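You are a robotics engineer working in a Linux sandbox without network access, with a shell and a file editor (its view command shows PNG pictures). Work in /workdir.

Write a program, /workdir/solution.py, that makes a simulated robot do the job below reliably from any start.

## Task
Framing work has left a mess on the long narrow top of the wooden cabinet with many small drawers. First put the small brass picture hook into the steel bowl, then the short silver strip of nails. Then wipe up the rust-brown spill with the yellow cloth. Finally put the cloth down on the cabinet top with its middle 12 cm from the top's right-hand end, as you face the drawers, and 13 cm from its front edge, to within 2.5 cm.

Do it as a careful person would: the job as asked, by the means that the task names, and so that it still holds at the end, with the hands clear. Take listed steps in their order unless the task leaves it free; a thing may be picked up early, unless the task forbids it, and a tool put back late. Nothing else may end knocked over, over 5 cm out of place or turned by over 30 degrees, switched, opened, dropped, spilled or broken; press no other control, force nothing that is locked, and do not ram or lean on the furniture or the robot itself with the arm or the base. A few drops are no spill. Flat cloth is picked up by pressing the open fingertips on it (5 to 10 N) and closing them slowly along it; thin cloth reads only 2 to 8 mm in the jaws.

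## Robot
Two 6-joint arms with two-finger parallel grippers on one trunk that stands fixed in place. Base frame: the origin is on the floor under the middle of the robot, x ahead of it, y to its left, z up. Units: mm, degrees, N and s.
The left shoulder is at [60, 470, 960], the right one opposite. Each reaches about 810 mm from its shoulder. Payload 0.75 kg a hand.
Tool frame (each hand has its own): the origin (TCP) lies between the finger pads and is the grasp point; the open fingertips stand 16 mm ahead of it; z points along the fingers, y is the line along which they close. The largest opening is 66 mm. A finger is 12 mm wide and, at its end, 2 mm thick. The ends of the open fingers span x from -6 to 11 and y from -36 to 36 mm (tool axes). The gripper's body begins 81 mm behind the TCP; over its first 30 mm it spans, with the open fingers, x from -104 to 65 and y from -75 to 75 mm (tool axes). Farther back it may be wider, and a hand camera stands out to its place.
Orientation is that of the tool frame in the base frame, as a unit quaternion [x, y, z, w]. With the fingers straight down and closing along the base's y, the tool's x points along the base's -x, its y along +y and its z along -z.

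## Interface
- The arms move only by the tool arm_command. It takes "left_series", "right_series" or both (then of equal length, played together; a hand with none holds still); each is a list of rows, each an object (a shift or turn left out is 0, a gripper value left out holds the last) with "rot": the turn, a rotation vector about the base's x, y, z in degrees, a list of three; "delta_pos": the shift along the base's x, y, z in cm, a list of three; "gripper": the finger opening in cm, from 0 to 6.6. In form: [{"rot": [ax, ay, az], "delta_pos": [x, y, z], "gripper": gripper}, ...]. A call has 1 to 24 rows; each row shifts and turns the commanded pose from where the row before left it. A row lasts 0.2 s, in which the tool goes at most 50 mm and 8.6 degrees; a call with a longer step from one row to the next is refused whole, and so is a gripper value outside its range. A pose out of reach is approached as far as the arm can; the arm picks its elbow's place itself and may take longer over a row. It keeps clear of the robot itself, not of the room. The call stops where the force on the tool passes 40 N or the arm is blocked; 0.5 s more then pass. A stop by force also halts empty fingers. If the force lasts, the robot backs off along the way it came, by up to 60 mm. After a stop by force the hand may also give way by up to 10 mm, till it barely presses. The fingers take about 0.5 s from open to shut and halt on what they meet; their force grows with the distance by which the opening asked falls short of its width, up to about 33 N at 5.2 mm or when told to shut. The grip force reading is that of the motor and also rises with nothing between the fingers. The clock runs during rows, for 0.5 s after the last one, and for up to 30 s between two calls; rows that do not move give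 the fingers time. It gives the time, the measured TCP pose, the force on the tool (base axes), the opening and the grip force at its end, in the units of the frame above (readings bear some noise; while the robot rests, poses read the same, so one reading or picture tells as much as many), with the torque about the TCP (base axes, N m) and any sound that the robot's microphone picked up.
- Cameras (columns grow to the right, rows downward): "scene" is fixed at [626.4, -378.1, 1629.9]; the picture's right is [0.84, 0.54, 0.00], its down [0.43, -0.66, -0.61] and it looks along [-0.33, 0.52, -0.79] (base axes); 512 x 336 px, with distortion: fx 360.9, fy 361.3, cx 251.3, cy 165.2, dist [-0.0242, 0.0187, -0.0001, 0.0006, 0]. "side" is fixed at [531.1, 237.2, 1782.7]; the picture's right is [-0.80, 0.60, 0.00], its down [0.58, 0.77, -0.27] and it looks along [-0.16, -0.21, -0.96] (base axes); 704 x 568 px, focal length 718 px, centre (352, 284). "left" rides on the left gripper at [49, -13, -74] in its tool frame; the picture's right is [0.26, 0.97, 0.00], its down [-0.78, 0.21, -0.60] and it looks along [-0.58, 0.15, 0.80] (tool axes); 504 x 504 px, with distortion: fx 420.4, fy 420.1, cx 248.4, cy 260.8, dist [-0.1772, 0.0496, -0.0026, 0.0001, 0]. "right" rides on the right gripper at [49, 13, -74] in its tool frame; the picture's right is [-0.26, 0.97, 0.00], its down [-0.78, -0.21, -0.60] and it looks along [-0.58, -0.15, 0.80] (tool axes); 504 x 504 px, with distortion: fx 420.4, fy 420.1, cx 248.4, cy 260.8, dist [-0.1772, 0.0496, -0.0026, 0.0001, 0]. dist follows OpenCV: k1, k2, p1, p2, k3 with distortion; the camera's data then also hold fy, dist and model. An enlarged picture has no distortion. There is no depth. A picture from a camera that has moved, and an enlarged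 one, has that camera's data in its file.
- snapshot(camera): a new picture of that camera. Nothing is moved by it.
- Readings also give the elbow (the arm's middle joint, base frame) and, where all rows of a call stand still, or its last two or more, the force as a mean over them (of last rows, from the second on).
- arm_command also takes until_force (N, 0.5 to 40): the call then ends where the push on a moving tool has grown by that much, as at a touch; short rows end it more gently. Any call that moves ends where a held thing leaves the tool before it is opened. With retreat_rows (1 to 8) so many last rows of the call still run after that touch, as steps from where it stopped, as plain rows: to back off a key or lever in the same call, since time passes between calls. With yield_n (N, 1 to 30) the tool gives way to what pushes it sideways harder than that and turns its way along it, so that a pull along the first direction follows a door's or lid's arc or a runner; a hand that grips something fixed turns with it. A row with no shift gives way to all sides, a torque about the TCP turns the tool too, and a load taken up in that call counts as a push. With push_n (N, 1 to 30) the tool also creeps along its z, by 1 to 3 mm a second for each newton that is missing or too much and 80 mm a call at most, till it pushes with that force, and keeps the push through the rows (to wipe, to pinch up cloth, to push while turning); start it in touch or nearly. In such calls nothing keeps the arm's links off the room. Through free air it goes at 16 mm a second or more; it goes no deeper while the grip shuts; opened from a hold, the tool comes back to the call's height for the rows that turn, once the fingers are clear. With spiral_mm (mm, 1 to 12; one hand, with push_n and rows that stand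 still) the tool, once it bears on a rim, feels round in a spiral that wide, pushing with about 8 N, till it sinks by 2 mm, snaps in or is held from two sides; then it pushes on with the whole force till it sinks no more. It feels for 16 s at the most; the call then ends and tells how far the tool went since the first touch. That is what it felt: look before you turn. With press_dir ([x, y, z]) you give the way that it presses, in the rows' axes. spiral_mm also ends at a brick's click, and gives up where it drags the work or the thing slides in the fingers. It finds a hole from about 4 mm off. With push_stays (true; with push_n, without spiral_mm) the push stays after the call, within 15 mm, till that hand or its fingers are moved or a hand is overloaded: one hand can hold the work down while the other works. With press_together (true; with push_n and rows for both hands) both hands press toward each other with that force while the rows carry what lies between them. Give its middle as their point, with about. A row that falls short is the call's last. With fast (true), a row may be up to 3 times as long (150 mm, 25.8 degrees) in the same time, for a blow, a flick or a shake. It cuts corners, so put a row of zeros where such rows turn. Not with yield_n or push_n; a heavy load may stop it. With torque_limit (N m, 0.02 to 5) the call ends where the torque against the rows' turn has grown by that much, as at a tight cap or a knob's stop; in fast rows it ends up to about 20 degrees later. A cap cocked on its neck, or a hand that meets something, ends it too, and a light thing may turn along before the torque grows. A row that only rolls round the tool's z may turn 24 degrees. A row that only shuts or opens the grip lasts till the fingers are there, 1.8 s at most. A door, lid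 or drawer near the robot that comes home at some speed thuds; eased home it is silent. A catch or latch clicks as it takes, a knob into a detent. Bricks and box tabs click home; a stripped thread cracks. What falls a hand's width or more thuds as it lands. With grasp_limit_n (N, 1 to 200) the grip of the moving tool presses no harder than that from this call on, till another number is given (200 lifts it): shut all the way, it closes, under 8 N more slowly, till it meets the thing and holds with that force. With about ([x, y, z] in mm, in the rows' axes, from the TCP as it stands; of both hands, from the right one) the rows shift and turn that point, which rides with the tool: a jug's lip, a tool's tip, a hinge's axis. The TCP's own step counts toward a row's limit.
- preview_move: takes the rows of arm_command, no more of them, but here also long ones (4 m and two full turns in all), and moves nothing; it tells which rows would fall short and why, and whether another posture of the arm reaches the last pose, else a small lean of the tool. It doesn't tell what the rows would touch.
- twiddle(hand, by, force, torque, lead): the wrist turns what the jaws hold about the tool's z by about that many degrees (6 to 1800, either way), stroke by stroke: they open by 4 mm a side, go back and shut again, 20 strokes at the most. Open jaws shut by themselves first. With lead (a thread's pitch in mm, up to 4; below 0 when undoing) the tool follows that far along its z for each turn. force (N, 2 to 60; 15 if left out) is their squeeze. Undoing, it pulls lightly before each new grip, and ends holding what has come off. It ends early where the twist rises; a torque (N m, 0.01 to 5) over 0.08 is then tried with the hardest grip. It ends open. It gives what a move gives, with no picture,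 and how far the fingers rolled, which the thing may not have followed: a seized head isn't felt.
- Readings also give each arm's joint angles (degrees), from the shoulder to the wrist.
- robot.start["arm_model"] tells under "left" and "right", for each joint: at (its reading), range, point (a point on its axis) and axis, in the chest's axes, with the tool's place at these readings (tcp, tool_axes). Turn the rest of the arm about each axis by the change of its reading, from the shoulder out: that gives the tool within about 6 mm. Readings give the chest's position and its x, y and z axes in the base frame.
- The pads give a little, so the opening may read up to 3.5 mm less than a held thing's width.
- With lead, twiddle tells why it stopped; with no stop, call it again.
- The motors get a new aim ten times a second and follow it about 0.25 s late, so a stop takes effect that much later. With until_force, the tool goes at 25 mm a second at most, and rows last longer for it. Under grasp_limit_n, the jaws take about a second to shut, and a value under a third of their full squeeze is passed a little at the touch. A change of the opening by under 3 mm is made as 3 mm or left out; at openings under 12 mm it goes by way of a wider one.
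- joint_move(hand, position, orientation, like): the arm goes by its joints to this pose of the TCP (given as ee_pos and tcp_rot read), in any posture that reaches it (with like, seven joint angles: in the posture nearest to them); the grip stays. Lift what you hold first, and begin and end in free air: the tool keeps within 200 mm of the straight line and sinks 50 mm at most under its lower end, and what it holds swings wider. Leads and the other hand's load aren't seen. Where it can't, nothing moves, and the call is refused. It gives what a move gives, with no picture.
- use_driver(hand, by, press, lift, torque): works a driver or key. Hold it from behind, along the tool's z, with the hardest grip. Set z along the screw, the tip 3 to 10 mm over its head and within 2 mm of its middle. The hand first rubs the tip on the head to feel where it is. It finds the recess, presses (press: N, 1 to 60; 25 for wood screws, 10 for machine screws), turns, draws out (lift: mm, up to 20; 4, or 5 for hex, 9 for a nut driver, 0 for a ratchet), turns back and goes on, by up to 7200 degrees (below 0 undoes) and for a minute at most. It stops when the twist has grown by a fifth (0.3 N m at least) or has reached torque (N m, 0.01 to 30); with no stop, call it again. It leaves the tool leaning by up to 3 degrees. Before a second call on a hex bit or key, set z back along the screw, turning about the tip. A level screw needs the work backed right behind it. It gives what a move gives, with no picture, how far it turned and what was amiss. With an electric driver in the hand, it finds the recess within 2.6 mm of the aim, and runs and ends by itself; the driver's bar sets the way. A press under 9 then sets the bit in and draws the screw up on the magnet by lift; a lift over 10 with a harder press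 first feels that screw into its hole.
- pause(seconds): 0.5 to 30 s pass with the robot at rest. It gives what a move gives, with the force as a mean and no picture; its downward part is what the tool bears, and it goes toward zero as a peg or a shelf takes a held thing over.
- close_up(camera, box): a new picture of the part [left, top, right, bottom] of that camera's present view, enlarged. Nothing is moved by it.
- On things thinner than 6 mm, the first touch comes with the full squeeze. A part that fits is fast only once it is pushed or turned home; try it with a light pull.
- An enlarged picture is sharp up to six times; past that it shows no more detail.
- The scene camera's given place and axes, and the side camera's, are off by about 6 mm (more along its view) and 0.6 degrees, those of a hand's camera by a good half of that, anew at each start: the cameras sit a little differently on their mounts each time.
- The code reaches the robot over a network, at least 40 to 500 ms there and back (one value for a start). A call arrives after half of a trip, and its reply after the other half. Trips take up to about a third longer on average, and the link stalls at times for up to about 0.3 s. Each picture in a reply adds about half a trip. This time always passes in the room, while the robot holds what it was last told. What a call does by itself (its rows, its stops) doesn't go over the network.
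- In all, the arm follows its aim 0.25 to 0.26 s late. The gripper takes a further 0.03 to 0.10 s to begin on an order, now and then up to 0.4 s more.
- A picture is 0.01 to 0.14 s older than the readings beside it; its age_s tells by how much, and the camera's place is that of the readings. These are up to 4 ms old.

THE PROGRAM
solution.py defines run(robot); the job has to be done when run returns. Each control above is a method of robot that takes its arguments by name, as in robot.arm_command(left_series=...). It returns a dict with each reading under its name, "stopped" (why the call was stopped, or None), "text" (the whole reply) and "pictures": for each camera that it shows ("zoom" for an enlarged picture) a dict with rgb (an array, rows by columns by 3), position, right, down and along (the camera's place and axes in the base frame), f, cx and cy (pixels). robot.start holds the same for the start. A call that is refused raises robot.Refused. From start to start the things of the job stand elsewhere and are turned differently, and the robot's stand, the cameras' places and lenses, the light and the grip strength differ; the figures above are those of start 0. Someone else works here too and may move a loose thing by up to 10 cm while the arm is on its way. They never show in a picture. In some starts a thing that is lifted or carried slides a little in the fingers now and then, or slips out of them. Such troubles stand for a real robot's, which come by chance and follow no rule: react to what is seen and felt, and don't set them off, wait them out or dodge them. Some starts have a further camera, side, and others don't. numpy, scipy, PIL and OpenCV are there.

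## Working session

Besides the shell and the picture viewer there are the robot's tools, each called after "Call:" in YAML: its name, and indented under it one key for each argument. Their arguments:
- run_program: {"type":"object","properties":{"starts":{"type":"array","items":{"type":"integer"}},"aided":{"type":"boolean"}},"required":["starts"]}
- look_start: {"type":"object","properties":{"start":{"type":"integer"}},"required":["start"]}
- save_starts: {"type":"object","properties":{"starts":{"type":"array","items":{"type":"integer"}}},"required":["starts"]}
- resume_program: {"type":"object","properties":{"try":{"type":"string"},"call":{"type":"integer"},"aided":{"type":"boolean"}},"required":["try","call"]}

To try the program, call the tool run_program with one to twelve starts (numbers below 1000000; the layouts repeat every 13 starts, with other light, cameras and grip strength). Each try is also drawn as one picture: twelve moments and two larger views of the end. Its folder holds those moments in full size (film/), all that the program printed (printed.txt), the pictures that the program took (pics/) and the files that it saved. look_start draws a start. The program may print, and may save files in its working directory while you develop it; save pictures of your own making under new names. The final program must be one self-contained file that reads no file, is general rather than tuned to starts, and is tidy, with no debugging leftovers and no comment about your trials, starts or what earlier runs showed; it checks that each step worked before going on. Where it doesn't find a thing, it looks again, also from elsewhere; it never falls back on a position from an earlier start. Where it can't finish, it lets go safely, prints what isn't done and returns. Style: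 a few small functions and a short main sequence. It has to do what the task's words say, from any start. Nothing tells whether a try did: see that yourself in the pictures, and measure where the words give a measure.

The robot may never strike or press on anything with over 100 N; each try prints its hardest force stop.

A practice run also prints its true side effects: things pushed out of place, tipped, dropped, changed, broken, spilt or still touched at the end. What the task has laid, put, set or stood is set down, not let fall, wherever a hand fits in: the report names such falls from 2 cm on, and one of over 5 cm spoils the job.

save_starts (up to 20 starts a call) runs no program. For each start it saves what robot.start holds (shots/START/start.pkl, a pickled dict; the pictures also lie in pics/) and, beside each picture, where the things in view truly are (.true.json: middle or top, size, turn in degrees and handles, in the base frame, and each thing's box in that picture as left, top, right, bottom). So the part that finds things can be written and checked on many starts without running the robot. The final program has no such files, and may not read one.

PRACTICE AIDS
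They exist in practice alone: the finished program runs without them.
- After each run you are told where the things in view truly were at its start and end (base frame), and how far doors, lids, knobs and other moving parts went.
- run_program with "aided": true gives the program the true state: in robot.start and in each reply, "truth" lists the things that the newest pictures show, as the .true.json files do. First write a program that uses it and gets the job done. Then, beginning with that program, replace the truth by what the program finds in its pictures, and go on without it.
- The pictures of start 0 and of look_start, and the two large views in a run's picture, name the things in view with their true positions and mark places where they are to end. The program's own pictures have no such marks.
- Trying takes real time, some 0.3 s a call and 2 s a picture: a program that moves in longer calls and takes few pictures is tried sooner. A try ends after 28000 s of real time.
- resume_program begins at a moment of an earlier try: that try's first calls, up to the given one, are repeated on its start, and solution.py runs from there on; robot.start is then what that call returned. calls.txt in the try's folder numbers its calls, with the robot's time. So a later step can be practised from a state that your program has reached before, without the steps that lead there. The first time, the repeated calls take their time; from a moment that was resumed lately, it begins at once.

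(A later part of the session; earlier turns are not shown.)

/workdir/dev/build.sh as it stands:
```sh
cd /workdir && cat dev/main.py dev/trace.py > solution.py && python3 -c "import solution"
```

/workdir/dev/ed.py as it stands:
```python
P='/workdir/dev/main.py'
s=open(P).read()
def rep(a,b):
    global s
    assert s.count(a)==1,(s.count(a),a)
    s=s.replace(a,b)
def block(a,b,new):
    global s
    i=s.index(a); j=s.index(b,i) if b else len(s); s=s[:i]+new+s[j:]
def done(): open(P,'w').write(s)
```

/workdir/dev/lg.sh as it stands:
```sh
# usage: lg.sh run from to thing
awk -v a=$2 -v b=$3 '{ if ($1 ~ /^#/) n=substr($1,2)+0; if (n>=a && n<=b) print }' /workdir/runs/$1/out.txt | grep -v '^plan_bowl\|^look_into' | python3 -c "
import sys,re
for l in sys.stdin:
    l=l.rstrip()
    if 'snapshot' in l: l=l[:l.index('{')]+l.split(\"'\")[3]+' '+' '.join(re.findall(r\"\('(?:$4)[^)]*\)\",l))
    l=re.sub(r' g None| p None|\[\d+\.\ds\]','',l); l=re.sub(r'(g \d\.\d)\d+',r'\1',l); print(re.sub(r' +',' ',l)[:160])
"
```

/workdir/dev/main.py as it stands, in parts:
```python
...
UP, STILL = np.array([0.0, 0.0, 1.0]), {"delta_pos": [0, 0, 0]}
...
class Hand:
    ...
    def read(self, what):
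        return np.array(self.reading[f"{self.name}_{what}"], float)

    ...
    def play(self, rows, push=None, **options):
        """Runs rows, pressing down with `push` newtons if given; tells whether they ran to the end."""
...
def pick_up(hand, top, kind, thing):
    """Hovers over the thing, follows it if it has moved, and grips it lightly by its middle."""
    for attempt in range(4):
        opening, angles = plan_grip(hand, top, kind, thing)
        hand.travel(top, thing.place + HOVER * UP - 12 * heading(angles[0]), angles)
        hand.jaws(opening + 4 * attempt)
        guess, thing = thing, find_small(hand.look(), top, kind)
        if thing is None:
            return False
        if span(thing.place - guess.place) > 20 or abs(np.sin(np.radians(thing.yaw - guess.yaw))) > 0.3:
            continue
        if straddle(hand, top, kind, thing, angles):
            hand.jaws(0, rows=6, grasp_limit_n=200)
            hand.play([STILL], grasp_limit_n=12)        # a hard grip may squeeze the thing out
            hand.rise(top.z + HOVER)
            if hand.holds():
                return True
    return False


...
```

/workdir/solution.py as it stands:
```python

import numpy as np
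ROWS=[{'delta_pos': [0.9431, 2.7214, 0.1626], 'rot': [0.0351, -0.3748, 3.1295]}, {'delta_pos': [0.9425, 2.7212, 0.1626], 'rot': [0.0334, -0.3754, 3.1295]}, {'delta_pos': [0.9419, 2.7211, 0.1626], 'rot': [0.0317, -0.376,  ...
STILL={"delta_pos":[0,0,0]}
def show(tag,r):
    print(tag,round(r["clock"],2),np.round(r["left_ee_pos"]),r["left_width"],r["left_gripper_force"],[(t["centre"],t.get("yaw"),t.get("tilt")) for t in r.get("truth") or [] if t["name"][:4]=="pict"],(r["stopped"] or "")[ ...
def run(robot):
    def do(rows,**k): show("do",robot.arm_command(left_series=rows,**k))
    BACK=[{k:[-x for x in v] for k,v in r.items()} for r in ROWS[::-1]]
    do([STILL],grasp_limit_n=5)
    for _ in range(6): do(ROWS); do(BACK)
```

```bash
cd /workdir; cp dev/main.py dev/main_029.py; python3 - <<'E'
exec(open('/workdir/dev/ed.py').read())
rep("hand.play([STILL], grasp_limit_n=12)        # a hard grip may squeeze the thing out","hand.play([STILL], grasp_limit_n=5)         # a hard grip would fling a thing that slips")
done()
E
sh dev/build.sh; grep -n grasp_limit solution.py; sh dev/lg.sh 029_start301 49 110 nail | cut -c1-170 | grep -v snapshot
```

```text
567:            hand.jaws(0, rows=6, grasp_limit_n=200)
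568:            hand.play([STILL], grasp_limit_n=5)         # a hard grip would fling a thing that slips
 #49 t56.9 l n4 d [ -3.5 -0.4 -50.6] -> [431.7 327.5 921. ] [-22.8 0.1 1. ] F [-3 0 -2] w 0.0 stopped in row 1 (left hand): the held thing left the tool; the co
 #50 t58.5 l n3 d [0 0 0] g 2.3 -> [431.8 327.5 921.1] [-22.8 0.1 1. ] F [-1 1 -1] w 23.1
set_in_bowl (left, pictu) => False 
 #51 t59.4 l n2 d [ 0. 0. 32.1] -> [429.3 328.3 942. ] [-22.8 0.1 -0.5] F [ 0 0 -9] w 23.1
 #52 t60.8 l n3 d [0 0 0] g 6.6 -> [429.6 328.2 943.2] [-22.7 0.2 -0.5] F [ 1 0 -8] w 66.0
 #53 t61.7 l n2 d [-38.2 1.7 20.1] -> [398.5 327.1 969.2] [-23.2 -0.1 1.2] F [15 -5 0] w 66.0
0.76 find_bowl (View) => [424.8 314.2 853.2] 
0.77 lies_in_bowl (View, pictu) => True 
put_in_bowl (left, pictu) => None 
 #55 t65.5 l n9 d [ -80.4 -215.9 121.2] -> [ 317.2 112.3 1097.1] [-14.9 0.5 9. ] F [-10 17 -12] w 66.0
0.90 find_small (View, strip) => ([459.5 10.6 853.2], 0.70) 
plan_grip (left, strip, ([459.5 10.6 853.2], 0.70)) => (28.00, [ 1. -4. 25.]) 
 #57 t69.7 l n8 d [ 125.3 -100. -144. ] -> [441.7 12.8 944.9] [ 0.9 -3.2 24.6] F [-14 21 -3] w 66.0
 #58 t70.6 l n2 d [ 5.6 -2.2 -56.7] -> [451. 8. 897.1] [ 0.9 -4.7 25.4] F [ 2 -4 6] w 66.0
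 #59 t73.0 l n3 d [0 0 0] g 2.8 -> [451.1 10.3 891.8] [ 1.1 -4.3 25.4] F [-9 16 -1] w 28.2
0.26 find_small (View, strip) => None 
pick_up (left, strip, ([459.5 10.6 853.2], 0.70)) => False 
 #61 t75.8 l n3 d [ 0. 0. 61.5] -> [451.9 9.1 944. ] [ 1.3 -3.6 24.9] F [-11 16 -6] w 28.2
 #62 t78.2 l n3 d [0 0 0] g 6.6 -> [451.8 8.8 943.5] [ 1.2 -3.7 24.9] F [-5 9 -2] w 66.0
 #63 t80.7 l n10 d [-116.6 219.5 156.6] -> [ 337.3 220.7 1106.8] [-14.7 -0.5 7.6] F [ 6 -7 1] w 66.0
0.00 find_small (View, strip) => None 
 #65 t83.9 l n5 d [ 95.7 24.5 -38.2] -> [ 423.6 254.1 1077.1] [-44.7 -1.3 -7. ] F [-19 11 -13] w 66.0
0.16 find_small (View, strip) => None 
 #67 t87.7 l n7 d [ -87.7 -140.8 -75.7] -> [340.2 114.6 987.1] [-50. 0.2 9.7] F [ 13 -15 3] w 66.0
0.86 find_small (View, strip) => ([440.6 84.4 853.2], 175.70) 
plan_grip (left, strip, ([440.6 84.4 853.2], 175.70)) => (28.01, [-5.4 0. 5. ]) 
 #69 t91.3 l n7 d [ 89.6 -27.4 -34.1] -> [427.1 83.8 963. ] [-6.2 0.6 7.1] F [-18 18 -8] w 66.0
 #70 t92.5 l n3 d [ 2.1 1.8 -74.9] -> [430.2 84.2 893.3] [-4.7 0.1 5.5] F [ 3 -3 5] w 66.0
 #71 t95.5 l n3 d [0 0 0] g 2.8 -> [429.9 85. 890.7] [-4.6 -0. 5.3] F [-2 2 3] w 27.1
0.79 find_small (View, strip) => ([439.6 80.4 853.2], 175.70) 
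 #73 t97.8 l n1 d [11.6 -4.8 -9.3] -> [439.6 83.9 878.9] [-5.3 0.4 4.8] F [-18 18 -2] w 27.1
 #74 t98.5 l n1 d [ 1.7 -3.5 -9.5] -> [440.8 80.2 871.9] [-5.3 -0.2 4.7] F [-8 9 2] w 27.1
 #75 t100.7 l n8 d [0 0 0] p 5 -> [442.9 77.8 852.7] [-5.6 -0.7 5.2] F [ 6 -8 14] w 27.5
 #76 t102.9 l n8 d [0 0 0] p 5 -> [442.9 77.9 852.7] [-5.6 -0.7 5.2] F [ 2 -4 11] w 27.3
0.64 find_small (View, strip) => ([439.6 80.4 853.2], 175.70) 
straddle (left, strip, ([439.6 80.4 853.2], 175.70), [-5.4 0. 5. ]) => True 
 #78 t111.6 l n6 d [0 0 0] g 0.0 -> [444.3 80.4 852.8] [-5.4 -0.3 5.3] F [ 0 1 10] w 11.0
 #79 t112.8 l n1 d [0 0 0] -> [444.3 80.3 852.8] [-5.4 -0.3 5.3] F [ 0 0 10] w 11.2
 #80 t113.8 l n2 d [ 0. 0. 35.5] -> [438.9 84.6 862.3] [-5.3 1.1 3.5] F [-5 7 -7] w 11.2
 #81 t114.5 l n1 d [ 0. 0. 25.9] -> [439.9 83.2 883.5] [-5.4 1.5 3. ] F [-2 1 -9] w 11.2
pick_up (left, strip, ([440.6 84.4 853.2], 175.70)) => True 
 #82 t115.7 l n3 d [ 0. 0. 69.8] -> [441.7 81. 961.6] [-5.3 0.9 3.6] F [-7 9 -9] w 11.2
 #83 t118.1 l n9 d [-48.9 245.9 1.5] -> [396.2 323.1 973.4] [-23.2 -1.7 2.8] F [14 -8 4] w 11.2
0.55 find_bowl (View) => [423.7 316.2 853.2] 
 #85 t119.6 l n2 d [ 24.5 -17. -20.1] -> [415.9 310.7 960.6] [-23.1 -0. 3.5] F [-13 6 -3] w 11.2
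 #86 t120.5 l n2 d [ 5.1 -4.2 -37.4] -> [425.1 305.7 930.1] [-22.7 -0. 4.1] F [3 0 7] w 11.2
bowl_has_moved (View) => False 
 #88 t122.2 l n4 d [ -3.9 0.7 -55. ] -> [420. 306.1 873. ] [-22.8 0.1 2.9] F [ 2 -1 6] w 11.2
 #89 t124.3 l n8 d [0 0 0] p 4 -> [419.9 306. 860.3] [-22.8 0.1 2.6] F [4 0 7] w 11.2
 #90 t126.5 l n8 d [0 0 0] p 4 -> [420.4 305.7 859. ] [-22.8 0.1 3. ] F [ 3 0 10] w 11.2
 #91 t128.7 l n8 d [0 0 0] p 4 -> [420.4 305.7 858.9] [-22.8 0.1 3. ] F [1 0 9] w 11.2
 #92 t130.8 l n3 d [0 0 0] g 2.1 -> [420.5 305.7 859.1] [-22.8 0.1 3. ] F [0 0 0] w 21.1
set_in_bowl (left, strip) => True 
 #93 t132.2 l n4 d [ 0. 0. 94.1] -> [418.6 306.7 930.9] [-22.8 0.3 0.3] F [ 0 0 -8] w 21.1
 #94 t133.0 l n1 d [ 0. 0. 22.3] -> [418.7 306.5 952.4] [-22.7 0.3 0.3] F [ 0 0 -9] w 21.1
 #95 t134.3 l n3 d [0 0 0] g 6.6 -> [419.2 305.6 954.6] [-22.9 -0. 0.3] F [ 3 -1 -6] w 66.0
 #96 t135.3 l n2 d [-27.7 24.2 8.6] -> [393.7 327.5 970. ] [-22.9 0. 1.1] F [14 -6 1] w 66.0
0.79 find_bowl (View) => [423.8 313.2 853.2] 
0.77 lies_in_bowl (View, strip) => True 
put_in_bowl (left, strip) => None 
 #98 t139.7 l n9 d [ -75.6 -216.3 120.4] -> [ 318. 114.6 1097.2] [-15.3 0.4 9.1] F [-10 16 -13] w 66.0
0.00 find_spill (View) => arr(2132, 3) mean [518.4 72.1 853.2] 
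search (left, spill, find_spill) => arr(2132, 3) mean [518.4 72.1 853.2] 
0.90 find_cloth (View) => None 
 #101 t142.2 r n2 d [ 4.7 -5. 39.1] -> [ 323. -208.2 1153.5] [19.2 -0.4 13.7] F [ 0 0 -9] w 66.0
0.93 find_cloth (View) => [ 493.8 -118.6 853.2] 
 #103 t146.4 r n10 d [ 168.1 82.7 -203.8] -> [ 484.1 -123.4 964.9] [50.7 1. 41.5] F [-10 -6 1] w 66.0
 #104 t147.5 r n3 d [ 9.6 5.2 -76.3] -> [ 499.2 -117.8 892.6] [49.7 -0.2 40.7] F [3 1 6] w 66.0
 #105 t148.3 r n1 d [ -5.3 -0.8 -23.2] -> [ 495.3 -118. 872.9] [49.4 -0. 40.6] F [4 1 9] w 66.0
 #106 t150.4 r n8 d [0 0 0] p 6 -> [ 495.7 -117.1 872.8] [49.1 0. 41.1] F [ 2 0 11] w 66.0
 #107 t152.0 r n5 d [ 0.9 -0.8 -0.1] p 7 -> [ 494.9 -116.5 873.4] [50.1 4.8 41.3] F [-12 -7 11] w 65.8
 #108 t153.7 r n6 d [ 1.7 -1.4 -0.2] p 7 -> [ 495.9 -116.8 877.8] [49.3 11.9 41.6] F [-12 -7 11] w 65.8
 #109 t155.3 r n5 d [-0.8 0.3 0.2] p 7 -> [ 496.7 -116.4 875.3] [49.3 8.4 40.8] F [ 1 0 12] w 65.6
 #110 t156.8 r n5 d [-1.8 -0.1 0. ] p 7 -> [ 497.3 -115.9 872.7] [48.7 4. 40.9] F [ 8 6 10] w 65.8
```

Call:
run_program:
  starts: [300,312,313,314,315,316,317,318,319,320,321,322]
  aided: true

```text
start 300: the program ran to its end; ended at 252 s after 152 calls; force stops 0; side effects: none; picture: runs/033_start300/film.png
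truly, at the start (base frame, mm): picture hook middle [473.0, 122.0, 865.0], turned 140.0 degrees; weighing bowl middle [577.0, 275.0, 888.0], turned 91.0 degrees; nail strip middle [423.0, 54.0, 863.0], turned -111.0 degrees; chamois cloth middle [543.0, -123.0, 859.0], its own corners [[465.0, -40.0, 864.0], [460.0, -196.0, 859.0], [617.0, -204.0, 860.0], [622.0, -47.0, 859.0]], 100% lying open; glaze library top top [540.0, 500.0, 858.0], turned -90.0 degrees; deep teal drawer middle [497.0, 105.0, 780.0], slid to 0.0 (shut 0.0, open 172.0); deep black drawer middle [497.0, 263.0, 780.0], slid to 0.0 (shut 0.0, open 172.0); deep cream drawer middle [497.0, -53.0, 780.0], slid to 0.0 (shut 0.0, open 172.0); deep grey drawer middle [497.0, -211.0, 780.0], slid to 0.0 (shut 0.0, open 172.0)
truly, at the end (base frame, mm): picture hook middle [564.0, 296.0, 871.0], turned 170.0 degrees; weighing bowl middle [559.0, 266.0, 888.0], turned 95.0 degrees; nail strip middle [548.0, 263.0, 869.0], turned -12.0 degrees; chamois cloth middle [550.0, -190.0, 862.0], its own corners [[464.0, -125.0, 863.0], [477.0, -271.0, 859.0], [625.0, -263.0, 860.0], [618.0, -106.0, 859.0]], 95% lying open; glaze library top top [540.0, 500.0, 858.0], turned -90.0 degrees; deep teal drawer middle [497.0, 105.0, 780.0], slid to 0.0 (shut 0.0, open 172.0); deep grey drawer middle [497.0, -211.0, 780.0], slid to 0.0 (shut 0.0, open 172.0); deep cream drawer middle [497.0, -53.0, 780.0], slid to 0.0 (shut 0.0, open 172.0); deep black drawer middle [497.0, 263.0, 780.0], slid to 0.0 (shut 0.0, open 172.0)
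truly, parts that move: deep teal drawer slides from 0 (shut) to 172 (open) mm: 0 at the start, 0 to 0 on the way, 0 at the end; deep black drawer slides from 0 (shut) to 172 (open) mm: 0 at the start, 0 to 0 on the way, 0 at the end; deep cream drawer slides from 0 (shut) to 172 (open) mm: 0 at the start, 0 to 0 on the way, 0 at the end; deep grey drawer slides from 0 (shut) to 172 (open) mm: 0 at the start, 0 to 0 on the way, 0 at the end; mid grey drawer slides from 0 (shut) to 172 (open) mm: 0 at the start, 0 to 0 on the way, 0 at the end; mid cream drawer slides from 0 (shut) to 172 (open) mm: 0 at the start, 0 to 0 on the way, 0 at the end; mid teal drawer slides from 0 (shut) to 172 (open) mm: 0 at the start, 0 to 0 on the way, 0 at the end; mid black drawer slides from 0 (shut) to 172 (open) mm: 0 at the start, 0 to 0 on the way, 0 at the end
All done.

start 312: the program ran to its end; ended at 241 s after 116 calls; force stops 0; side effects: none; picture: runs/033_start312/film.png
truly, at the start (base frame, mm): picture hook middle [386.0, 118.0, 865.0], turned -131.0 degrees; weighing bowl middle [523.0, 264.0, 888.0], turned -70.0 degrees; nail strip middle [441.0, 110.0, 863.0], turned 78.0 degrees; chamois cloth middle [493.0, -123.0, 859.0], its own corners [[415.0, -40.0, 864.0], [410.0, -196.0, 859.0], [567.0, -204.0, 860.0], [572.0, -47.0, 859.0]], 100% lying open; glaze library top top [490.0, 500.0, 858.0], turned -90.0 degrees; deep cream drawer middle [447.0, -53.0, 780.0], slid to 0.0 (shut 0.0, open 172.0); deep teal drawer middle [447.0, 105.0, 780.0], slid to 0.0 (shut 0.0, open 172.0); deep grey drawer middle [447.0, -211.0, 780.0], slid to 0.0 (shut 0.0, open 172.0); deep black drawer middle [447.0, 263.0, 780.0], slid to 0.0 (shut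 0.0, open 172.0); mid cream drawer middle [447.0, -53.0, 687.0], slid to 0.0 (shut 0.0, open 172.0); deep red drawer middle [447.0, 421.0, 780.0], slid to 0.0 (shut 0.0, open 172.0)
truly, at the end (base frame, mm): picture hook middle [521.0, 275.0, 871.0], turned -24.0 degrees; weighing bowl middle [521.0, 260.0, 888.0], turned -71.0 degrees; nail strip middle [514.0, 252.0, 869.0], turned 155.0 degrees; chamois cloth middle [496.0, -190.0, 862.0], its own corners [[436.0, -101.0, 863.0], [406.0, -253.0, 859.0], [561.0, -275.0, 860.0], [575.0, -120.0, 869.0]], 98% lying open; glaze library top top [490.0, 500.0, 858.0], turned -90.0 degrees; deep teal drawer middle [447.0, 105.0, 780.0], slid to 0.0 (shut 0.0, open 172.0); deep grey drawer middle [447.0, -211.0, 780.0], slid to 0.0 (shut 0.0, open 172.0); deep black drawer middle [447.0, 263.0, 780.0], slid to 0.0 (shut 0.0, open 172.0); deep cream drawer middle [447.0, -53.0, 780.0], slid to 0.0 (shut 0.0, open 172.0); mid teal drawer middle [447.0, 105.0, 687.0], slid to 0.0 (shut 0.0, open 172.0)
truly, parts that move: deep cream drawer slides from 0 (shut) to 172 (open) mm: 0 at the start, 0 to 0 on the way, 0 at the end; deep teal drawer slides from 0 (shut) to 172 (open) mm: 0 at the start, 0 to 0 on the way, 0 at the end; deep grey drawer slides from 0 (shut) to 172 (open) mm: 0 at the start, 0 to 0 on the way, 0 at the end; deep black drawer slides from 0 (shut) to 172 (open) mm: 0 at the start, 0 to 0 on the way, 0 at the end; mid cream drawer slides from 0 (shut) to 172 (open) mm: 0 at the start, 0 to 0 on the way, 0 at the end; deep red drawer slides from 0 (shut) to 172 (open) mm: 0 at the start, 0 to 0 on the way, 0 at the end; mid grey drawer slides from 0 (shut) to 172 (open) mm: 0 at the start, 0 to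 0 on the way, 0 at the end; soft grey drawer slides from 0 (shut) to 172 (open) mm: 0 at the start, 0 to 0 on the way, 0 at the end
All done.

start 313: the program ran to its end; ended at 295 s after 149 calls; force stops 0; side effects: none; picture: runs/033_start313/film.png
truly, at the start (base frame, mm): picture hook middle [473.0, 122.0, 865.0], turned 140.0 degrees; weighing bowl middle [577.0, 275.0, 888.0], turned 91.0 degrees; nail strip middle [423.0, 54.0, 863.0], turned -111.0 degrees; chamois cloth middle [543.0, -123.0, 859.0], its own corners [[465.0, -40.0, 864.0], [460.0, -196.0, 859.0], [617.0, -204.0, 860.0], [622.0, -46.0, 859.0]], 100% lying open; glaze library top top [540.0, 500.0, 858.0], turned -90.0 degrees; deep teal drawer middle [497.0, 105.0, 780.0], slid to 0.0 (shut 0.0, open 172.0); deep black drawer middle [497.0, 263.0, 780.0], slid to 0.0 (shut 0.0, open 172.0); deep cream drawer middle [497.0, -53.0, 780.0], slid to 0.0 (shut 0.0, open 172.0); deep grey drawer middle [497.0, -211.0, 780.0], slid to 0.0 (shut 0.0, open 172.0)
truly, at the end (base frame, mm): picture hook middle [567.0, 284.0, 871.0], turned 153.0 degrees; weighing bowl middle [565.0, 270.0, 888.0], turned 95.0 degrees; nail strip middle [564.0, 267.0, 869.0], turned -20.0 degrees; chamois cloth middle [544.0, -185.0, 862.0], its own corners [[471.0, -102.0, 862.0], [460.0, -254.0, 860.0], [613.0, -265.0, 859.0], [619.0, -110.0, 871.0]], 97% lying open; glaze library top top [540.0, 500.0, 858.0], turned -90.0 degrees; deep grey drawer middle [497.0, -211.0, 780.0], slid to 0.0 (shut 0.0, open 172.0); deep teal drawer middle [497.0, 105.0, 780.0], slid to 0.0 (shut 0.0, open 172.0); deep cream drawer middle [497.0, -53.0, 780.0], slid to 0.0 (shut 0.0,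 open 172.0); deep black drawer middle [497.0, 263.0, 780.0], slid to 0.0 (shut 0.0, open 172.0)
truly, parts that move: deep teal drawer slides from 0 (shut) to 172 (open) mm: 0 at the start, 0 to 0 on the way, 0 at the end; deep black drawer slides from 0 (shut) to 172 (open) mm: 0 at the start, 0 to 0 on the way, 0 at the end; deep cream drawer slides from 0 (shut) to 172 (open) mm: 0 at the start, 0 to 0 on the way, 0 at the end; deep grey drawer slides from 0 (shut) to 172 (open) mm: 0 at the start, 0 to 0 on the way, 0 at the end; mid grey drawer slides from 0 (shut) to 172 (open) mm: 0 at the start, 0 to 0 on the way, 0 at the end; mid cream drawer slides from 0 (shut) to 172 (open) mm: 0 at the start, 0 to 0 on the way, 0 at the end; mid teal drawer slides from 0 (shut) to 172 (open) mm: 0 at the start, 0 to 0 on the way, 0 at the end; mid black drawer slides from 0 (shut) to 172 (open) mm: 0 at the start, 0 to 0 on the way, 0 at the end
All done.

start 314: the program ran to its end; ended at 265 s after 153 calls; force stops 0; side effects: none; picture: runs/033_start314/film.png
truly, at the start (base frame, mm): picture hook middle [417.0, 108.0, 865.0], turned 178.0 degrees; weighing bowl middle [431.0, 312.0, 888.0], turned 93.0 degrees; nail strip middle [460.0, 9.0, 863.0], turned -180.0 degrees; chamois cloth middle [493.0, -123.0, 859.0], its own corners [[415.0, -40.0, 864.0], [410.0, -196.0, 859.0], [567.0, -204.0, 860.0], [572.0, -46.0, 859.0]], 100% lying open; glaze library top top [490.0, 500.0, 858.0], turned -90.0 degrees; deep cream drawer middle [447.0, -53.0, 780.0], slid to 0.0 (shut 0.0, open 172.0); deep teal drawer middle [447.0, 105.0, 780.0], slid to 0.0 (shut 0.0, open 172.0); deep grey drawer middle [447.0, -211.0, 780.0], slid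 to 0.0 (shut 0.0, open 172.0); deep black drawer middle [447.0, 263.0, 780.0], slid to 0.0 (shut 0.0, open 172.0)
truly, at the end (base frame, mm): picture hook middle [427.0, 320.0, 871.0], turned 158.0 degrees; weighing bowl middle [426.0, 306.0, 888.0], turned 94.0 degrees; nail strip middle [419.0, 300.0, 869.0], turned 154.0 degrees; chamois cloth middle [484.0, -193.0, 863.0], its own corners [[429.0, -102.0, 863.0], [391.0, -252.0, 859.0], [546.0, -279.0, 860.0], [563.0, -125.0, 872.0]], 95% lying open; glaze library top top [490.0, 500.0, 858.0], turned -90.0 degrees; deep teal drawer middle [447.0, 105.0, 780.0], slid to 0.0 (shut 0.0, open 172.0); deep grey drawer middle [447.0, -211.0, 780.0], slid to 0.0 (shut 0.0, open 172.0); deep black drawer middle [447.0, 263.0, 780.0], slid to 0.0 (shut 0.0, open 172.0); deep cream drawer middle [447.0, -53.0, 780.0], slid to 0.0 (shut 0.0, open 172.0); mid teal drawer middle [447.0, 105.0, 687.0], slid to 0.0 (shut 0.0, open 172.0)
truly, parts that move: deep cream drawer slides from 0 (shut) to 172 (open) mm: 0 at the start, 0 to 0 on the way, 0 at the end; deep teal drawer slides from 0 (shut) to 172 (open) mm: 0 at the start, 0 to 0 on the way, 0 at the end; deep grey drawer slides from 0 (shut) to 172 (open) mm: 0 at the start, 0 to 0 on the way, 0 at the end; deep black drawer slides from 0 (shut) to 172 (open) mm: 0 at the start, 0 to 0 on the way, 0 at the end; mid grey drawer slides from 0 (shut) to 172 (open) mm: 0 at the start, 0 to 0 on the way, 0 at the end; mid cream drawer slides from 0 (shut) to 172 (open) mm: 0 at the start, 0 to 0 on the way, 0 at the end; mid teal drawer slides from 0 (shut) to 172 (open) mm: 0 at the start, 0 to 0 on the way, 0 at the end; mid black drawer slides from 0 (shut) to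 172 (open) mm: 0 at the start, 0 to 0 on the way, 0 at the end
All done.

start 315: the program ran to its end; ended at 204 s after 123 calls; force stops 0; side effects: none; picture: runs/033_start315/film.png
truly, at the start (base frame, mm): picture hook middle [465.0, 173.0, 865.0], turned 0.0 degrees; weighing bowl middle [476.0, 282.0, 888.0], turned -44.0 degrees; nail strip middle [481.0, 12.0, 863.0], turned -57.0 degrees; chamois cloth middle [543.0, -123.0, 859.0], its own corners [[465.0, -40.0, 864.0], [460.0, -196.0, 859.0], [617.0, -204.0, 860.0], [622.0, -47.0, 859.0]], 100% lying open; glaze library top top [540.0, 500.0, 858.0], turned -90.0 degrees; deep teal drawer middle [497.0, 105.0, 780.0], slid to 0.0 (shut 0.0, open 172.0); deep black drawer middle [497.0, 263.0, 780.0], slid to 0.0 (shut 0.0, open 172.0); deep cream drawer middle [497.0, -53.0, 780.0], slid to 0.0 (shut 0.0, open 172.0); deep grey drawer middle [497.0, -211.0, 780.0], slid to 0.0 (shut 0.0, open 172.0)
truly, at the end (base frame, mm): picture hook middle [477.0, 301.0, 871.0], turned -25.0 degrees; weighing bowl middle [475.0, 291.0, 888.0], turned -42.0 degrees; nail strip middle [475.0, 278.0, 869.0], turned -24.0 degrees; chamois cloth middle [539.0, -192.0, 863.0], its own corners [[479.0, -106.0, 863.0], [453.0, -260.0, 859.0], [609.0, -272.0, 860.0], [612.0, -118.0, 875.0]], 95% lying open; glaze library top top [540.0, 500.0, 858.0], turned -90.0 degrees; deep teal drawer middle [497.0, 105.0, 780.0], slid to 0.0 (shut 0.0, open 172.0); deep black drawer middle [497.0, 263.0, 780.0], slid to 0.0 (shut 0.0, open 172.0); deep cream drawer middle [497.0, -53.0, 780.0], slid to 0.0 (shut 0.0, open 172.0); deep grey drawer middle [497.0, -211.0, 780.0], slid to 0.0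 (shut 0.0, open 172.0)
truly, parts that move: deep teal drawer slides from 0 (shut) to 172 (open) mm: 0 at the start, 0 to 0 on the way, 0 at the end; deep black drawer slides from 0 (shut) to 172 (open) mm: 0 at the start, 0 to 0 on the way, 0 at the end; deep cream drawer slides from 0 (shut) to 172 (open) mm: 0 at the start, 0 to 0 on the way, 0 at the end; deep grey drawer slides from 0 (shut) to 172 (open) mm: 0 at the start, 0 to 0 on the way, 0 at the end; mid grey drawer slides from 0 (shut) to 172 (open) mm: 0 at the start, 0 to 0 on the way, 0 at the end; mid cream drawer slides from 0 (shut) to 172 (open) mm: 0 at the start, 0 to 0 on the way, 0 at the end; mid teal drawer slides from 0 (shut) to 172 (open) mm: 0 at the start, 0 to 0 on the way, 0 at the end; mid black drawer slides from 0 (shut) to 172 (open) mm: 0 at the start, 0 to 0 on the way, 0 at the end
All done.

start 316: the program ran to its end; ended at 180 s after 117 calls; force stops 0; side effects: none; picture: runs/033_start316/film.png
truly, at the start (base frame, mm): picture hook middle [435.0, 77.0, 865.0], turned 149.0 degrees; weighing bowl middle [469.0, 208.0, 888.0], turned -136.0 degrees; nail strip middle [403.0, 9.0, 863.0], turned -156.0 degrees; chamois cloth middle [493.0, -173.0, 859.0], its own corners [[415.0, -90.0, 864.0], [410.0, -246.0, 859.0], [567.0, -254.0, 860.0], [572.0, -96.0, 859.0]], 100% lying open; glaze library top top [490.0, 450.0, 858.0], turned -90.0 degrees; deep grey drawer middle [447.0, -261.0, 780.0], slid to 0.0 (shut 0.0, open 172.0); deep cream drawer middle [447.0, -103.0, 780.0], slid to 0.0 (shut 0.0, open 172.0); deep teal drawer middle [447.0, 55.0, 780.0], slid to 0.0 (shut 0.0, open 172.0); deep black drawer middle [447.0, 213.0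, 780.0], slid to 0.0 (shut 0.0, open 172.0); mid grey drawer middle [447.0, -261.0, 687.0], slid to 0.0 (shut 0.0, open 172.0); mid cream drawer middle [447.0, -103.0, 687.0], slid to 0.0 (shut 0.0, open 172.0)
truly, at the end (base frame, mm): picture hook middle [465.0, 217.0, 871.0], turned 150.0 degrees; weighing bowl middle [463.0, 204.0, 888.0], turned -134.0 degrees; nail strip middle [457.0, 196.0, 869.0], turned 148.0 degrees; chamois cloth middle [492.0, -231.0, 862.0], its own corners [[428.0, -141.0, 863.0], [405.0, -295.0, 859.0], [561.0, -314.0, 860.0], [567.0, -158.0, 866.0]], 97% lying open; glaze library top top [490.0, 450.0, 858.0], turned -90.0 degrees; deep teal drawer middle [447.0, 55.0, 780.0], slid to 0.0 (shut 0.0, open 172.0); deep black drawer middle [447.0, 213.0, 780.0], slid to 0.0 (shut 0.0, open 172.0); deep grey drawer middle [447.0, -261.0, 780.0], slid to 0.0 (shut 0.0, open 172.0); deep cream drawer middle [447.0, -103.0, 780.0], slid to 0.0 (shut 0.0, open 172.0); deep red drawer middle [447.0, 371.0, 780.0], slid to 0.0 (shut 0.0, open 172.0); mid teal drawer middle [447.0, 55.0, 687.0], slid to 0.0 (shut 0.0, open 172.0); mid black drawer middle [447.0, 213.0, 687.0], slid to 0.0 (shut 0.0, open 172.0)
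truly, parts that move: deep grey drawer slides from 0 (shut) to 172 (open) mm: 0 at the start, 0 to 0 on the way, 0 at the end; deep cream drawer slides from 0 (shut) to 172 (open) mm: 0 at the start, 0 to 0 on the way, 0 at the end; deep teal drawer slides from 0 (shut) to 172 (open) mm: 0 at the start, 0 to 0 on the way, 0 at the end; deep black drawer slides from 0 (shut) to 172 (open) mm: 0 at the start, 0 to 0 on the way, 0 at the end; mid grey drawer slides from 0 (shut) to 172 (open) mm: 0 at the start, 0 to 0 on the way, 0 at the end; mid cream drawer slides from 0 (shut) to 172 (open) mm: 0 at the start, 0 to 0 on the way, 0 at the end; soft grey drawer slides from 0 (shut) to 172 (open) mm: 0 at the start, 0 to 0 on the way, 0 at the end; deep red drawer slides from 0 (shut) to 172 (open) mm: 0 at the start, 0 to 0 on the way, 0 at the end
All done.

start 317: the program ran to its end; ended at 190 s after 115 calls; force stops 0; side effects: none; picture: runs/033_start317/film.png
truly, at the start (base frame, mm): picture hook middle [380.0, 231.0, 865.0], turned 40.0 degrees; weighing bowl middle [533.0, 204.0, 888.0], turned -17.0 degrees; nail strip middle [386.0, -9.0, 863.0], turned 50.0 degrees; chamois cloth middle [493.0, -123.0, 859.0], its own corners [[415.0, -40.0, 864.0], [410.0, -196.0, 859.0], [567.0, -204.0, 860.0], [572.0, -47.0, 859.0]], 100% lying open; glaze library top top [490.0, 500.0, 858.0], turned -90.0 degrees; deep teal drawer middle [447.0, 105.0, 780.0], slid to 0.0 (shut 0.0, open 172.0); deep black drawer middle [447.0, 263.0, 780.0], slid to 0.0 (shut 0.0, open 172.0); deep cream drawer middle [447.0, -53.0, 780.0], slid to 0.0 (shut 0.0, open 172.0); deep grey drawer middle [447.0, -211.0, 780.0], slid to 0.0 (shut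 0.0, open 172.0); deep red drawer middle [447.0, 421.0, 780.0], slid to 0.0 (shut 0.0, open 172.0); mid teal drawer middle [447.0, 105.0, 687.0], slid to 0.0 (shut 0.0, open 172.0); mid black drawer middle [447.0, 263.0, 687.0], slid to 0.0 (shut 0.0, open 172.0)
truly, at the end (base frame, mm): picture hook middle [535.0, 222.0, 871.0], turned -30.0 degrees; weighing bowl middle [535.0, 206.0, 888.0], turned -17.0 degrees; nail strip middle [528.0, 198.0, 869.0], turned 151.0 degrees; chamois cloth middle [491.0, -188.0, 862.0], its own corners [[419.0, -107.0, 861.0], [406.0, -255.0, 863.0], [558.0, -271.0, 859.0], [571.0, -115.0, 860.0]], 98% lying open; glaze library top top [490.0, 500.0, 858.0], turned -90.0 degrees; deep teal drawer middle [447.0, 105.0, 780.0], slid to 0.0 (shut 0.0, open 172.0); deep black drawer middle [447.0, 263.0, 780.0], slid to 0.0 (shut 0.0, open 172.0); deep grey drawer middle [447.0, -211.0, 780.0], slid to 0.0 (shut 0.0, open 172.0); deep cream drawer middle [447.0, -53.0, 780.0], slid to 0.0 (shut 0.0, open 172.0); mid teal drawer middle [447.0, 105.0, 687.0], slid to 0.0 (shut 0.0, open 172.0)
truly, parts that move: deep teal drawer slides from 0 (shut) to 172 (open) mm: 0 at the start, 0 to 0 on the way, 0 at the end; deep black drawer slides from 0 (shut) to 172 (open) mm: 0 at the start, 0 to 0 on the way, 0 at the end; deep cream drawer slides from 0 (shut) to 172 (open) mm: 0 at the start, 0 to 0 on the way, 0 at the end; deep grey drawer slides from 0 (shut) to 172 (open) mm: 0 at the start, 0 to 0 on the way, 0 at the end; deep red drawer slides from 0 (shut) to 172 (open) mm: 0 at the start, 0 to 0 on the way, 0 at the end; mid teal drawer slides from 0 (shut) to 172 (open) mm: 0 at the start, 0 to 0 on the way, 0 at the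 end; mid black drawer slides from 0 (shut) to 172 (open) mm: 0 at the start, 0 to 0 on the way, 0 at the end; mid grey drawer slides from 0 (shut) to 172 (open) mm: 0 at the start, 0 to 0 on the way, 0 at the end
All done.

start 318: the program ran to its end; ended at 201 s after 124 calls; force stops 0; side effects: none; picture: runs/033_start318/film.png
truly, at the start (base frame, mm): picture hook middle [427.0, 187.0, 865.0], turned 27.0 degrees; weighing bowl middle [559.0, 206.0, 888.0], turned 121.0 degrees; nail strip middle [452.0, -72.0, 863.0], turned -22.0 degrees; chamois cloth middle [543.0, -173.0, 859.0], its own corners [[465.0, -90.0, 864.0], [460.0, -246.0, 859.0], [617.0, -254.0, 860.0], [622.0, -97.0, 859.0]], 100% lying open; glaze library top top [540.0, 450.0, 858.0], turned -90.0 degrees; deep teal drawer middle [497.0, 55.0, 780.0], slid to 0.0 (shut 0.0, open 172.0); deep cream drawer middle [497.0, -103.0, 780.0], slid to 0.0 (shut 0.0, open 172.0); deep black drawer middle [497.0, 213.0, 780.0], slid to 0.0 (shut 0.0, open 172.0); deep grey drawer middle [497.0, -261.0, 780.0], slid to 0.0 (shut 0.0, open 172.0)
truly, at the end (base frame, mm): picture hook middle [556.0, 215.0, 871.0], turned -27.0 degrees; weighing bowl middle [554.0, 199.0, 888.0], turned 122.0 degrees; nail strip middle [539.0, 197.0, 869.0], turned -25.0 degrees; chamois cloth middle [543.0, -241.0, 862.0], its own corners [[461.0, -169.0, 862.0], [464.0, -313.0, 875.0], [616.0, -319.0, 859.0], [617.0, -162.0, 859.0]], 97% lying open; glaze library top top [540.0, 450.0, 858.0], turned -90.0 degrees; deep teal drawer middle [497.0, 55.0, 780.0], slid to 0.0 (shut 0.0, open 172.0); deep black drawer middle [497.0, 213.0, 780.0], slid to 0.0 (shut 0.0, open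 172.0); deep grey drawer middle [497.0, -261.0, 780.0], slid to 0.0 (shut 0.0, open 172.0); deep cream drawer middle [497.0, -103.0, 780.0], slid to 0.0 (shut 0.0, open 172.0)
truly, parts that move: deep teal drawer slides from 0 (shut) to 172 (open) mm: 0 at the start, 0 to 0 on the way, 0 at the end; deep cream drawer slides from 0 (shut) to 172 (open) mm: 0 at the start, 0 to 0 on the way, 0 at the end; deep black drawer slides from 0 (shut) to 172 (open) mm: 0 at the start, 0 to 0 on the way, 0 at the end; deep grey drawer slides from 0 (shut) to 172 (open) mm: 0 at the start, 0 to 0 on the way, 0 at the end; mid grey drawer slides from 0 (shut) to 172 (open) mm: 0 at the start, 0 to 0 on the way, 0 at the end; mid cream drawer slides from 0 (shut) to 172 (open) mm: 0 at the start, 0 to 0 on the way, 0 at the end; mid teal drawer slides from 0 (shut) to 172 (open) mm: 0 at the start, 0 to 0 on the way, 0 at the end; mid black drawer slides from 0 (shut) to 172 (open) mm: 0 at the start, 0 to 0 on the way, 0 at the end
All done.

start 319: the program ran to its end; ended at 205 s after 123 calls; force stops 0; side effects: none; picture: runs/033_start319/film.png
truly, at the start (base frame, mm): picture hook middle [394.0, 68.0, 865.0], turned -129.0 degrees; weighing bowl middle [442.0, 223.0, 888.0], turned -142.0 degrees; nail strip middle [444.0, -68.0, 863.0], turned -5.0 degrees; chamois cloth middle [493.0, -173.0, 859.0], its own corners [[415.0, -90.0, 864.0], [410.0, -246.0, 859.0], [567.0, -254.0, 860.0], [572.0, -97.0, 859.0]], 100% lying open; glaze library top top [490.0, 450.0, 858.0], turned -90.0 degrees; deep cream drawer middle [447.0, -103.0, 780.0], slid to 0.0 (shut 0.0, open 172.0); deep grey drawer middle [447.0, -261.0, 780.0], slid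 to 0.0 (shut 0.0, open 172.0); deep teal drawer middle [447.0, 55.0, 780.0], slid to 0.0 (shut 0.0, open 172.0); deep black drawer middle [447.0, 213.0, 780.0], slid to 0.0 (shut 0.0, open 172.0)
truly, at the end (base frame, mm): picture hook middle [442.0, 240.0, 871.0], turned -31.0 degrees; weighing bowl middle [439.0, 230.0, 888.0], turned -140.0 degrees; nail strip middle [437.0, 218.0, 869.0], turned -32.0 degrees; chamois cloth middle [489.0, -244.0, 862.0], its own corners [[417.0, -166.0, 861.0], [400.0, -307.0, 861.0], [553.0, -329.0, 859.0], [569.0, -173.0, 861.0]], 96% lying open; glaze library top top [490.0, 450.0, 858.0], turned -90.0 degrees; deep teal drawer middle [447.0, 55.0, 780.0], slid to 0.0 (shut 0.0, open 172.0); deep black drawer middle [447.0, 213.0, 780.0], slid to 0.0 (shut 0.0, open 172.0); deep grey drawer middle [447.0, -261.0, 780.0], slid to 0.0 (shut 0.0, open 172.0); deep cream drawer middle [447.0, -103.0, 780.0], slid to 0.0 (shut 0.0, open 172.0); deep red drawer middle [447.0, 371.0, 780.0], slid to 0.0 (shut 0.0, open 172.0)
truly, parts that move: deep cream drawer slides from 0 (shut) to 172 (open) mm: 0 at the start, 0 to 0 on the way, 0 at the end; deep grey drawer slides from 0 (shut) to 172 (open) mm: 0 at the start, 0 to 0 on the way, 0 at the end; deep teal drawer slides from 0 (shut) to 172 (open) mm: 0 at the start, 0 to 0 on the way, 0 at the end; deep black drawer slides from 0 (shut) to 172 (open) mm: 0 at the start, 0 to 0 on the way, 0 at the end; mid grey drawer slides from 0 (shut) to 172 (open) mm: 0 at the start, 0 to 0 on the way, 0 at the end; mid cream drawer slides from 0 (shut) to 172 (open) mm: 0 at the start, 0 to 0 on the way, 0 at the end; soft grey drawer slides from 0 (shut) to 172 (open) mm: 0 at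 the start, 0 to 0 on the way, 0 at the end; deep red drawer slides from 0 (shut) to 172 (open) mm: 0 at the start, 0 to 0 on the way, 0 at the end
All done.

start 320: the program ran to its end; ended at 185 s after 117 calls; force stops 0; side effects: none; picture: runs/033_start320/film.png
truly, at the start (base frame, mm): picture hook middle [510.0, 176.0, 865.0], turned 100.0 degrees; weighing bowl middle [520.0, 287.0, 888.0], turned -111.0 degrees; nail strip middle [456.0, 32.0, 863.0], turned 125.0 degrees; chamois cloth middle [543.0, -123.0, 859.0], its own corners [[465.0, -40.0, 864.0], [460.0, -196.0, 859.0], [617.0, -204.0, 860.0], [622.0, -46.0, 859.0]], 100% lying open; glaze library top top [540.0, 500.0, 858.0], turned -90.0 degrees; deep black drawer middle [497.0, 263.0, 780.0], slid to 0.0 (shut 0.0, open 172.0); deep teal drawer middle [497.0, 105.0, 780.0], slid to 0.0 (shut 0.0, open 172.0); deep cream drawer middle [497.0, -53.0, 780.0], slid to 0.0 (shut 0.0, open 172.0); deep grey drawer middle [497.0, -211.0, 780.0], slid to 0.0 (shut 0.0, open 172.0); deep red drawer middle [497.0, 421.0, 780.0], slid to 0.0 (shut 0.0, open 172.0)
truly, at the end (base frame, mm): picture hook middle [524.0, 302.0, 871.0], turned 160.0 degrees; weighing bowl middle [520.0, 291.0, 888.0], turned -111.0 degrees; nail strip middle [510.0, 284.0, 869.0], turned 159.0 degrees; chamois cloth middle [542.0, -192.0, 862.0], its own corners [[458.0, -125.0, 863.0], [467.0, -268.0, 873.0], [616.0, -267.0, 859.0], [613.0, -110.0, 859.0]], 96% lying open; glaze library top top [540.0, 500.0, 858.0], turned -90.0 degrees; deep teal drawer middle [497.0, 105.0, 780.0], slid to 0.0 (shut 0.0, open 172.0); deep grey drawer middle [497.0, -211.0, 780.0], slid to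 0.0 (shut 0.0, open 172.0); deep black drawer middle [497.0, 263.0, 780.0], slid to 0.0 (shut 0.0, open 172.0); deep cream drawer middle [497.0, -53.0, 780.0], slid to 0.0 (shut 0.0, open 172.0)
truly, parts that move: deep black drawer slides from 0 (shut) to 172 (open) mm: 0 at the start, 0 to 0 on the way, 0 at the end; deep teal drawer slides from 0 (shut) to 172 (open) mm: 0 at the start, 0 to 0 on the way, 0 at the end; deep cream drawer slides from 0 (shut) to 172 (open) mm: 0 at the start, 0 to 0 on the way, 0 at the end; deep grey drawer slides from 0 (shut) to 172 (open) mm: 0 at the start, 0 to 0 on the way, 0 at the end; deep red drawer slides from 0 (shut) to 172 (open) mm: 0 at the start, 0 to 0 on the way, 0 at the end; mid grey drawer slides from 0 (shut) to 172 (open) mm: 0 at the start, 0 to 0 on the way, 0 at the end; mid cream drawer slides from 0 (shut) to 172 (open) mm: 0 at the start, 0 to 0 on the way, 0 at the end; mid teal drawer slides from 0 (shut) to 172 (open) mm: 0 at the start, 0 to 0 on the way, 0 at the end
All done.

start 321: the program ran to its end; ended at 206 s after 113 calls; force stops 0; side effects: none; picture: runs/033_start321/film.png
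truly, at the start (base frame, mm): picture hook middle [431.0, 102.0, 865.0], turned 17.0 degrees; weighing bowl middle [587.0, 189.0, 888.0], turned 48.0 degrees; nail strip middle [444.0, 34.0, 863.0], turned -59.0 degrees; chamois cloth middle [543.0, -173.0, 859.0], its own corners [[465.0, -90.0, 864.0], [460.0, -246.0, 859.0], [617.0, -254.0, 860.0], [622.0, -97.0, 859.0]], 100% lying open; glaze library top top [540.0, 450.0, 858.0], turned -90.0 degrees; deep cream drawer middle [497.0, -103.0, 780.0], slid to 0.0 (shut 0.0, open 172.0); deep teal drawer middle [497.0, 55.0, 780.0], slid to 0.0 (shut 0.0, open 172.0); deep black drawer middle [497.0, 213.0, 780.0], slid to 0.0 (shut 0.0, open 172.0); deep grey drawer middle [497.0, -261.0, 780.0], slid to 0.0 (shut 0.0, open 172.0)
truly, at the end (base frame, mm): picture hook middle [595.0, 202.0, 871.0], turned -25.0 degrees; weighing bowl middle [586.0, 195.0, 888.0], turned 45.0 degrees; nail strip middle [575.0, 190.0, 869.0], turned -28.0 degrees; chamois cloth middle [543.0, -233.0, 861.0], its own corners [[455.0, -163.0, 861.0], [472.0, -316.0, 859.0], [624.0, -304.0, 861.0], [610.0, -148.0, 859.0]], 100% lying open; glaze library top top [540.0, 450.0, 858.0], turned -90.0 degrees; deep teal drawer middle [497.0, 55.0, 780.0], slid to 0.0 (shut 0.0, open 172.0); deep black drawer middle [497.0, 213.0, 780.0], slid to 0.0 (shut 0.0, open 172.0); deep grey drawer middle [497.0, -261.0, 780.0], slid to 0.0 (shut 0.0, open 172.0); deep cream drawer middle [497.0, -103.0, 780.0], slid to 0.0 (shut 0.0, open 172.0)
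truly, parts that move: deep cream drawer slides from 0 (shut) to 172 (open) mm: 0 at the start, 0 to 0 on the way, 0 at the end; deep teal drawer slides from 0 (shut) to 172 (open) mm: 0 at the start, 0 to 0 on the way, 0 at the end; deep black drawer slides from 0 (shut) to 172 (open) mm: 0 at the start, 0 to 0 on the way, 0 at the end; deep grey drawer slides from 0 (shut) to 172 (open) mm: 0 at the start, 0 to 0 on the way, 0 at the end; mid grey drawer slides from 0 (shut) to 172 (open) mm: 0 at the start, 0 to 0 on the way, 0 at the end; mid cream drawer slides from 0 (shut) to 172 (open) mm: 0 at the start, 0 to 0 on the way, 0 at the end; mid teal drawer slides from 0 (shut) to 172 (open) mm: 0 at the start, 0 to 0 on the way, 0 at the end; mid black drawer slides from 0 (shut) to 172 (open) mm: 0 at the start, 0 to 0 on the way, 0 at the end
All done.

start 322: the program ran to its end; ended at 197 s after 114 calls; force stops 0; side effects: none; picture: runs/033_start322/film.png
truly, at the start (base frame, mm): picture hook middle [412.0, 87.0, 865.0], turned 5.0 degrees; weighing bowl middle [487.0, 209.0, 888.0], turned -18.0 degrees; nail strip middle [385.0, 16.0, 863.0], turned 99.0 degrees; chamois cloth middle [493.0, -173.0, 859.0], its own corners [[415.0, -90.0, 864.0], [410.0, -246.0, 859.0], [567.0, -254.0, 860.0], [572.0, -96.0, 859.0]], 100% lying open; glaze library top top [490.0, 450.0, 858.0], turned -90.0 degrees; deep teal drawer middle [447.0, 55.0, 780.0], slid to 0.0 (shut 0.0, open 172.0); deep cream drawer middle [447.0, -103.0, 780.0], slid to 0.0 (shut 0.0, open 172.0); deep black drawer middle [447.0, 213.0, 780.0], slid to 0.0 (shut 0.0, open 172.0); deep grey drawer middle [447.0, -261.0, 780.0], slid to 0.0 (shut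 0.0, open 172.0)
truly, at the end (base frame, mm): picture hook middle [490.0, 227.0, 871.0], turned -33.0 degrees; weighing bowl middle [488.0, 214.0, 888.0], turned -18.0 degrees; nail strip middle [478.0, 206.0, 869.0], turned 147.0 degrees; chamois cloth middle [488.0, -238.0, 862.0], its own corners [[414.0, -159.0, 861.0], [402.0, -306.0, 859.0], [557.0, -320.0, 859.0], [566.0, -164.0, 861.0]], 99% lying open; glaze library top top [490.0, 450.0, 858.0], turned -90.0 degrees; deep teal drawer middle [447.0, 55.0, 780.0], slid to 0.0 (shut 0.0, open 172.0); deep black drawer middle [447.0, 213.0, 780.0], slid to 0.0 (shut 0.0, open 172.0); deep grey drawer middle [447.0, -261.0, 780.0], slid to 0.0 (shut 0.0, open 172.0); deep cream drawer middle [447.0, -103.0, 780.0], slid to 0.0 (shut 0.0, open 172.0); deep red drawer middle [447.0, 371.0, 780.0], slid to 0.0 (shut 0.0, open 172.0)
truly, parts that move: deep teal drawer slides from 0 (shut) to 172 (open) mm: 0 at the start, 0 to 0 on the way, 0 at the end; deep cream drawer slides from 0 (shut) to 172 (open) mm: 0 at the start, 0 to 0 on the way, 0 at the end; deep black drawer slides from 0 (shut) to 172 (open) mm: 0 at the start, 0 to 0 on the way, 0 at the end; deep grey drawer slides from 0 (shut) to 172 (open) mm: 0 at the start, 0 to 0 on the way, 0 at the end; mid grey drawer slides from 0 (shut) to 172 (open) mm: 0 at the start, 0 to 0 on the way, 0 at the end; mid cream drawer slides from 0 (shut) to 172 (open) mm: 0 at the start, 0 to 0 on the way, 0 at the end; soft grey drawer slides from 0 (shut) to 172 (open) mm: 0 at the start, 0 to 0 on the way, 0 at the end; mid teal drawer slides from 0 (shut) to 172 (open) mm: 0 at the start, 0 to 0 on the way, 0 at the end
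All done.
```

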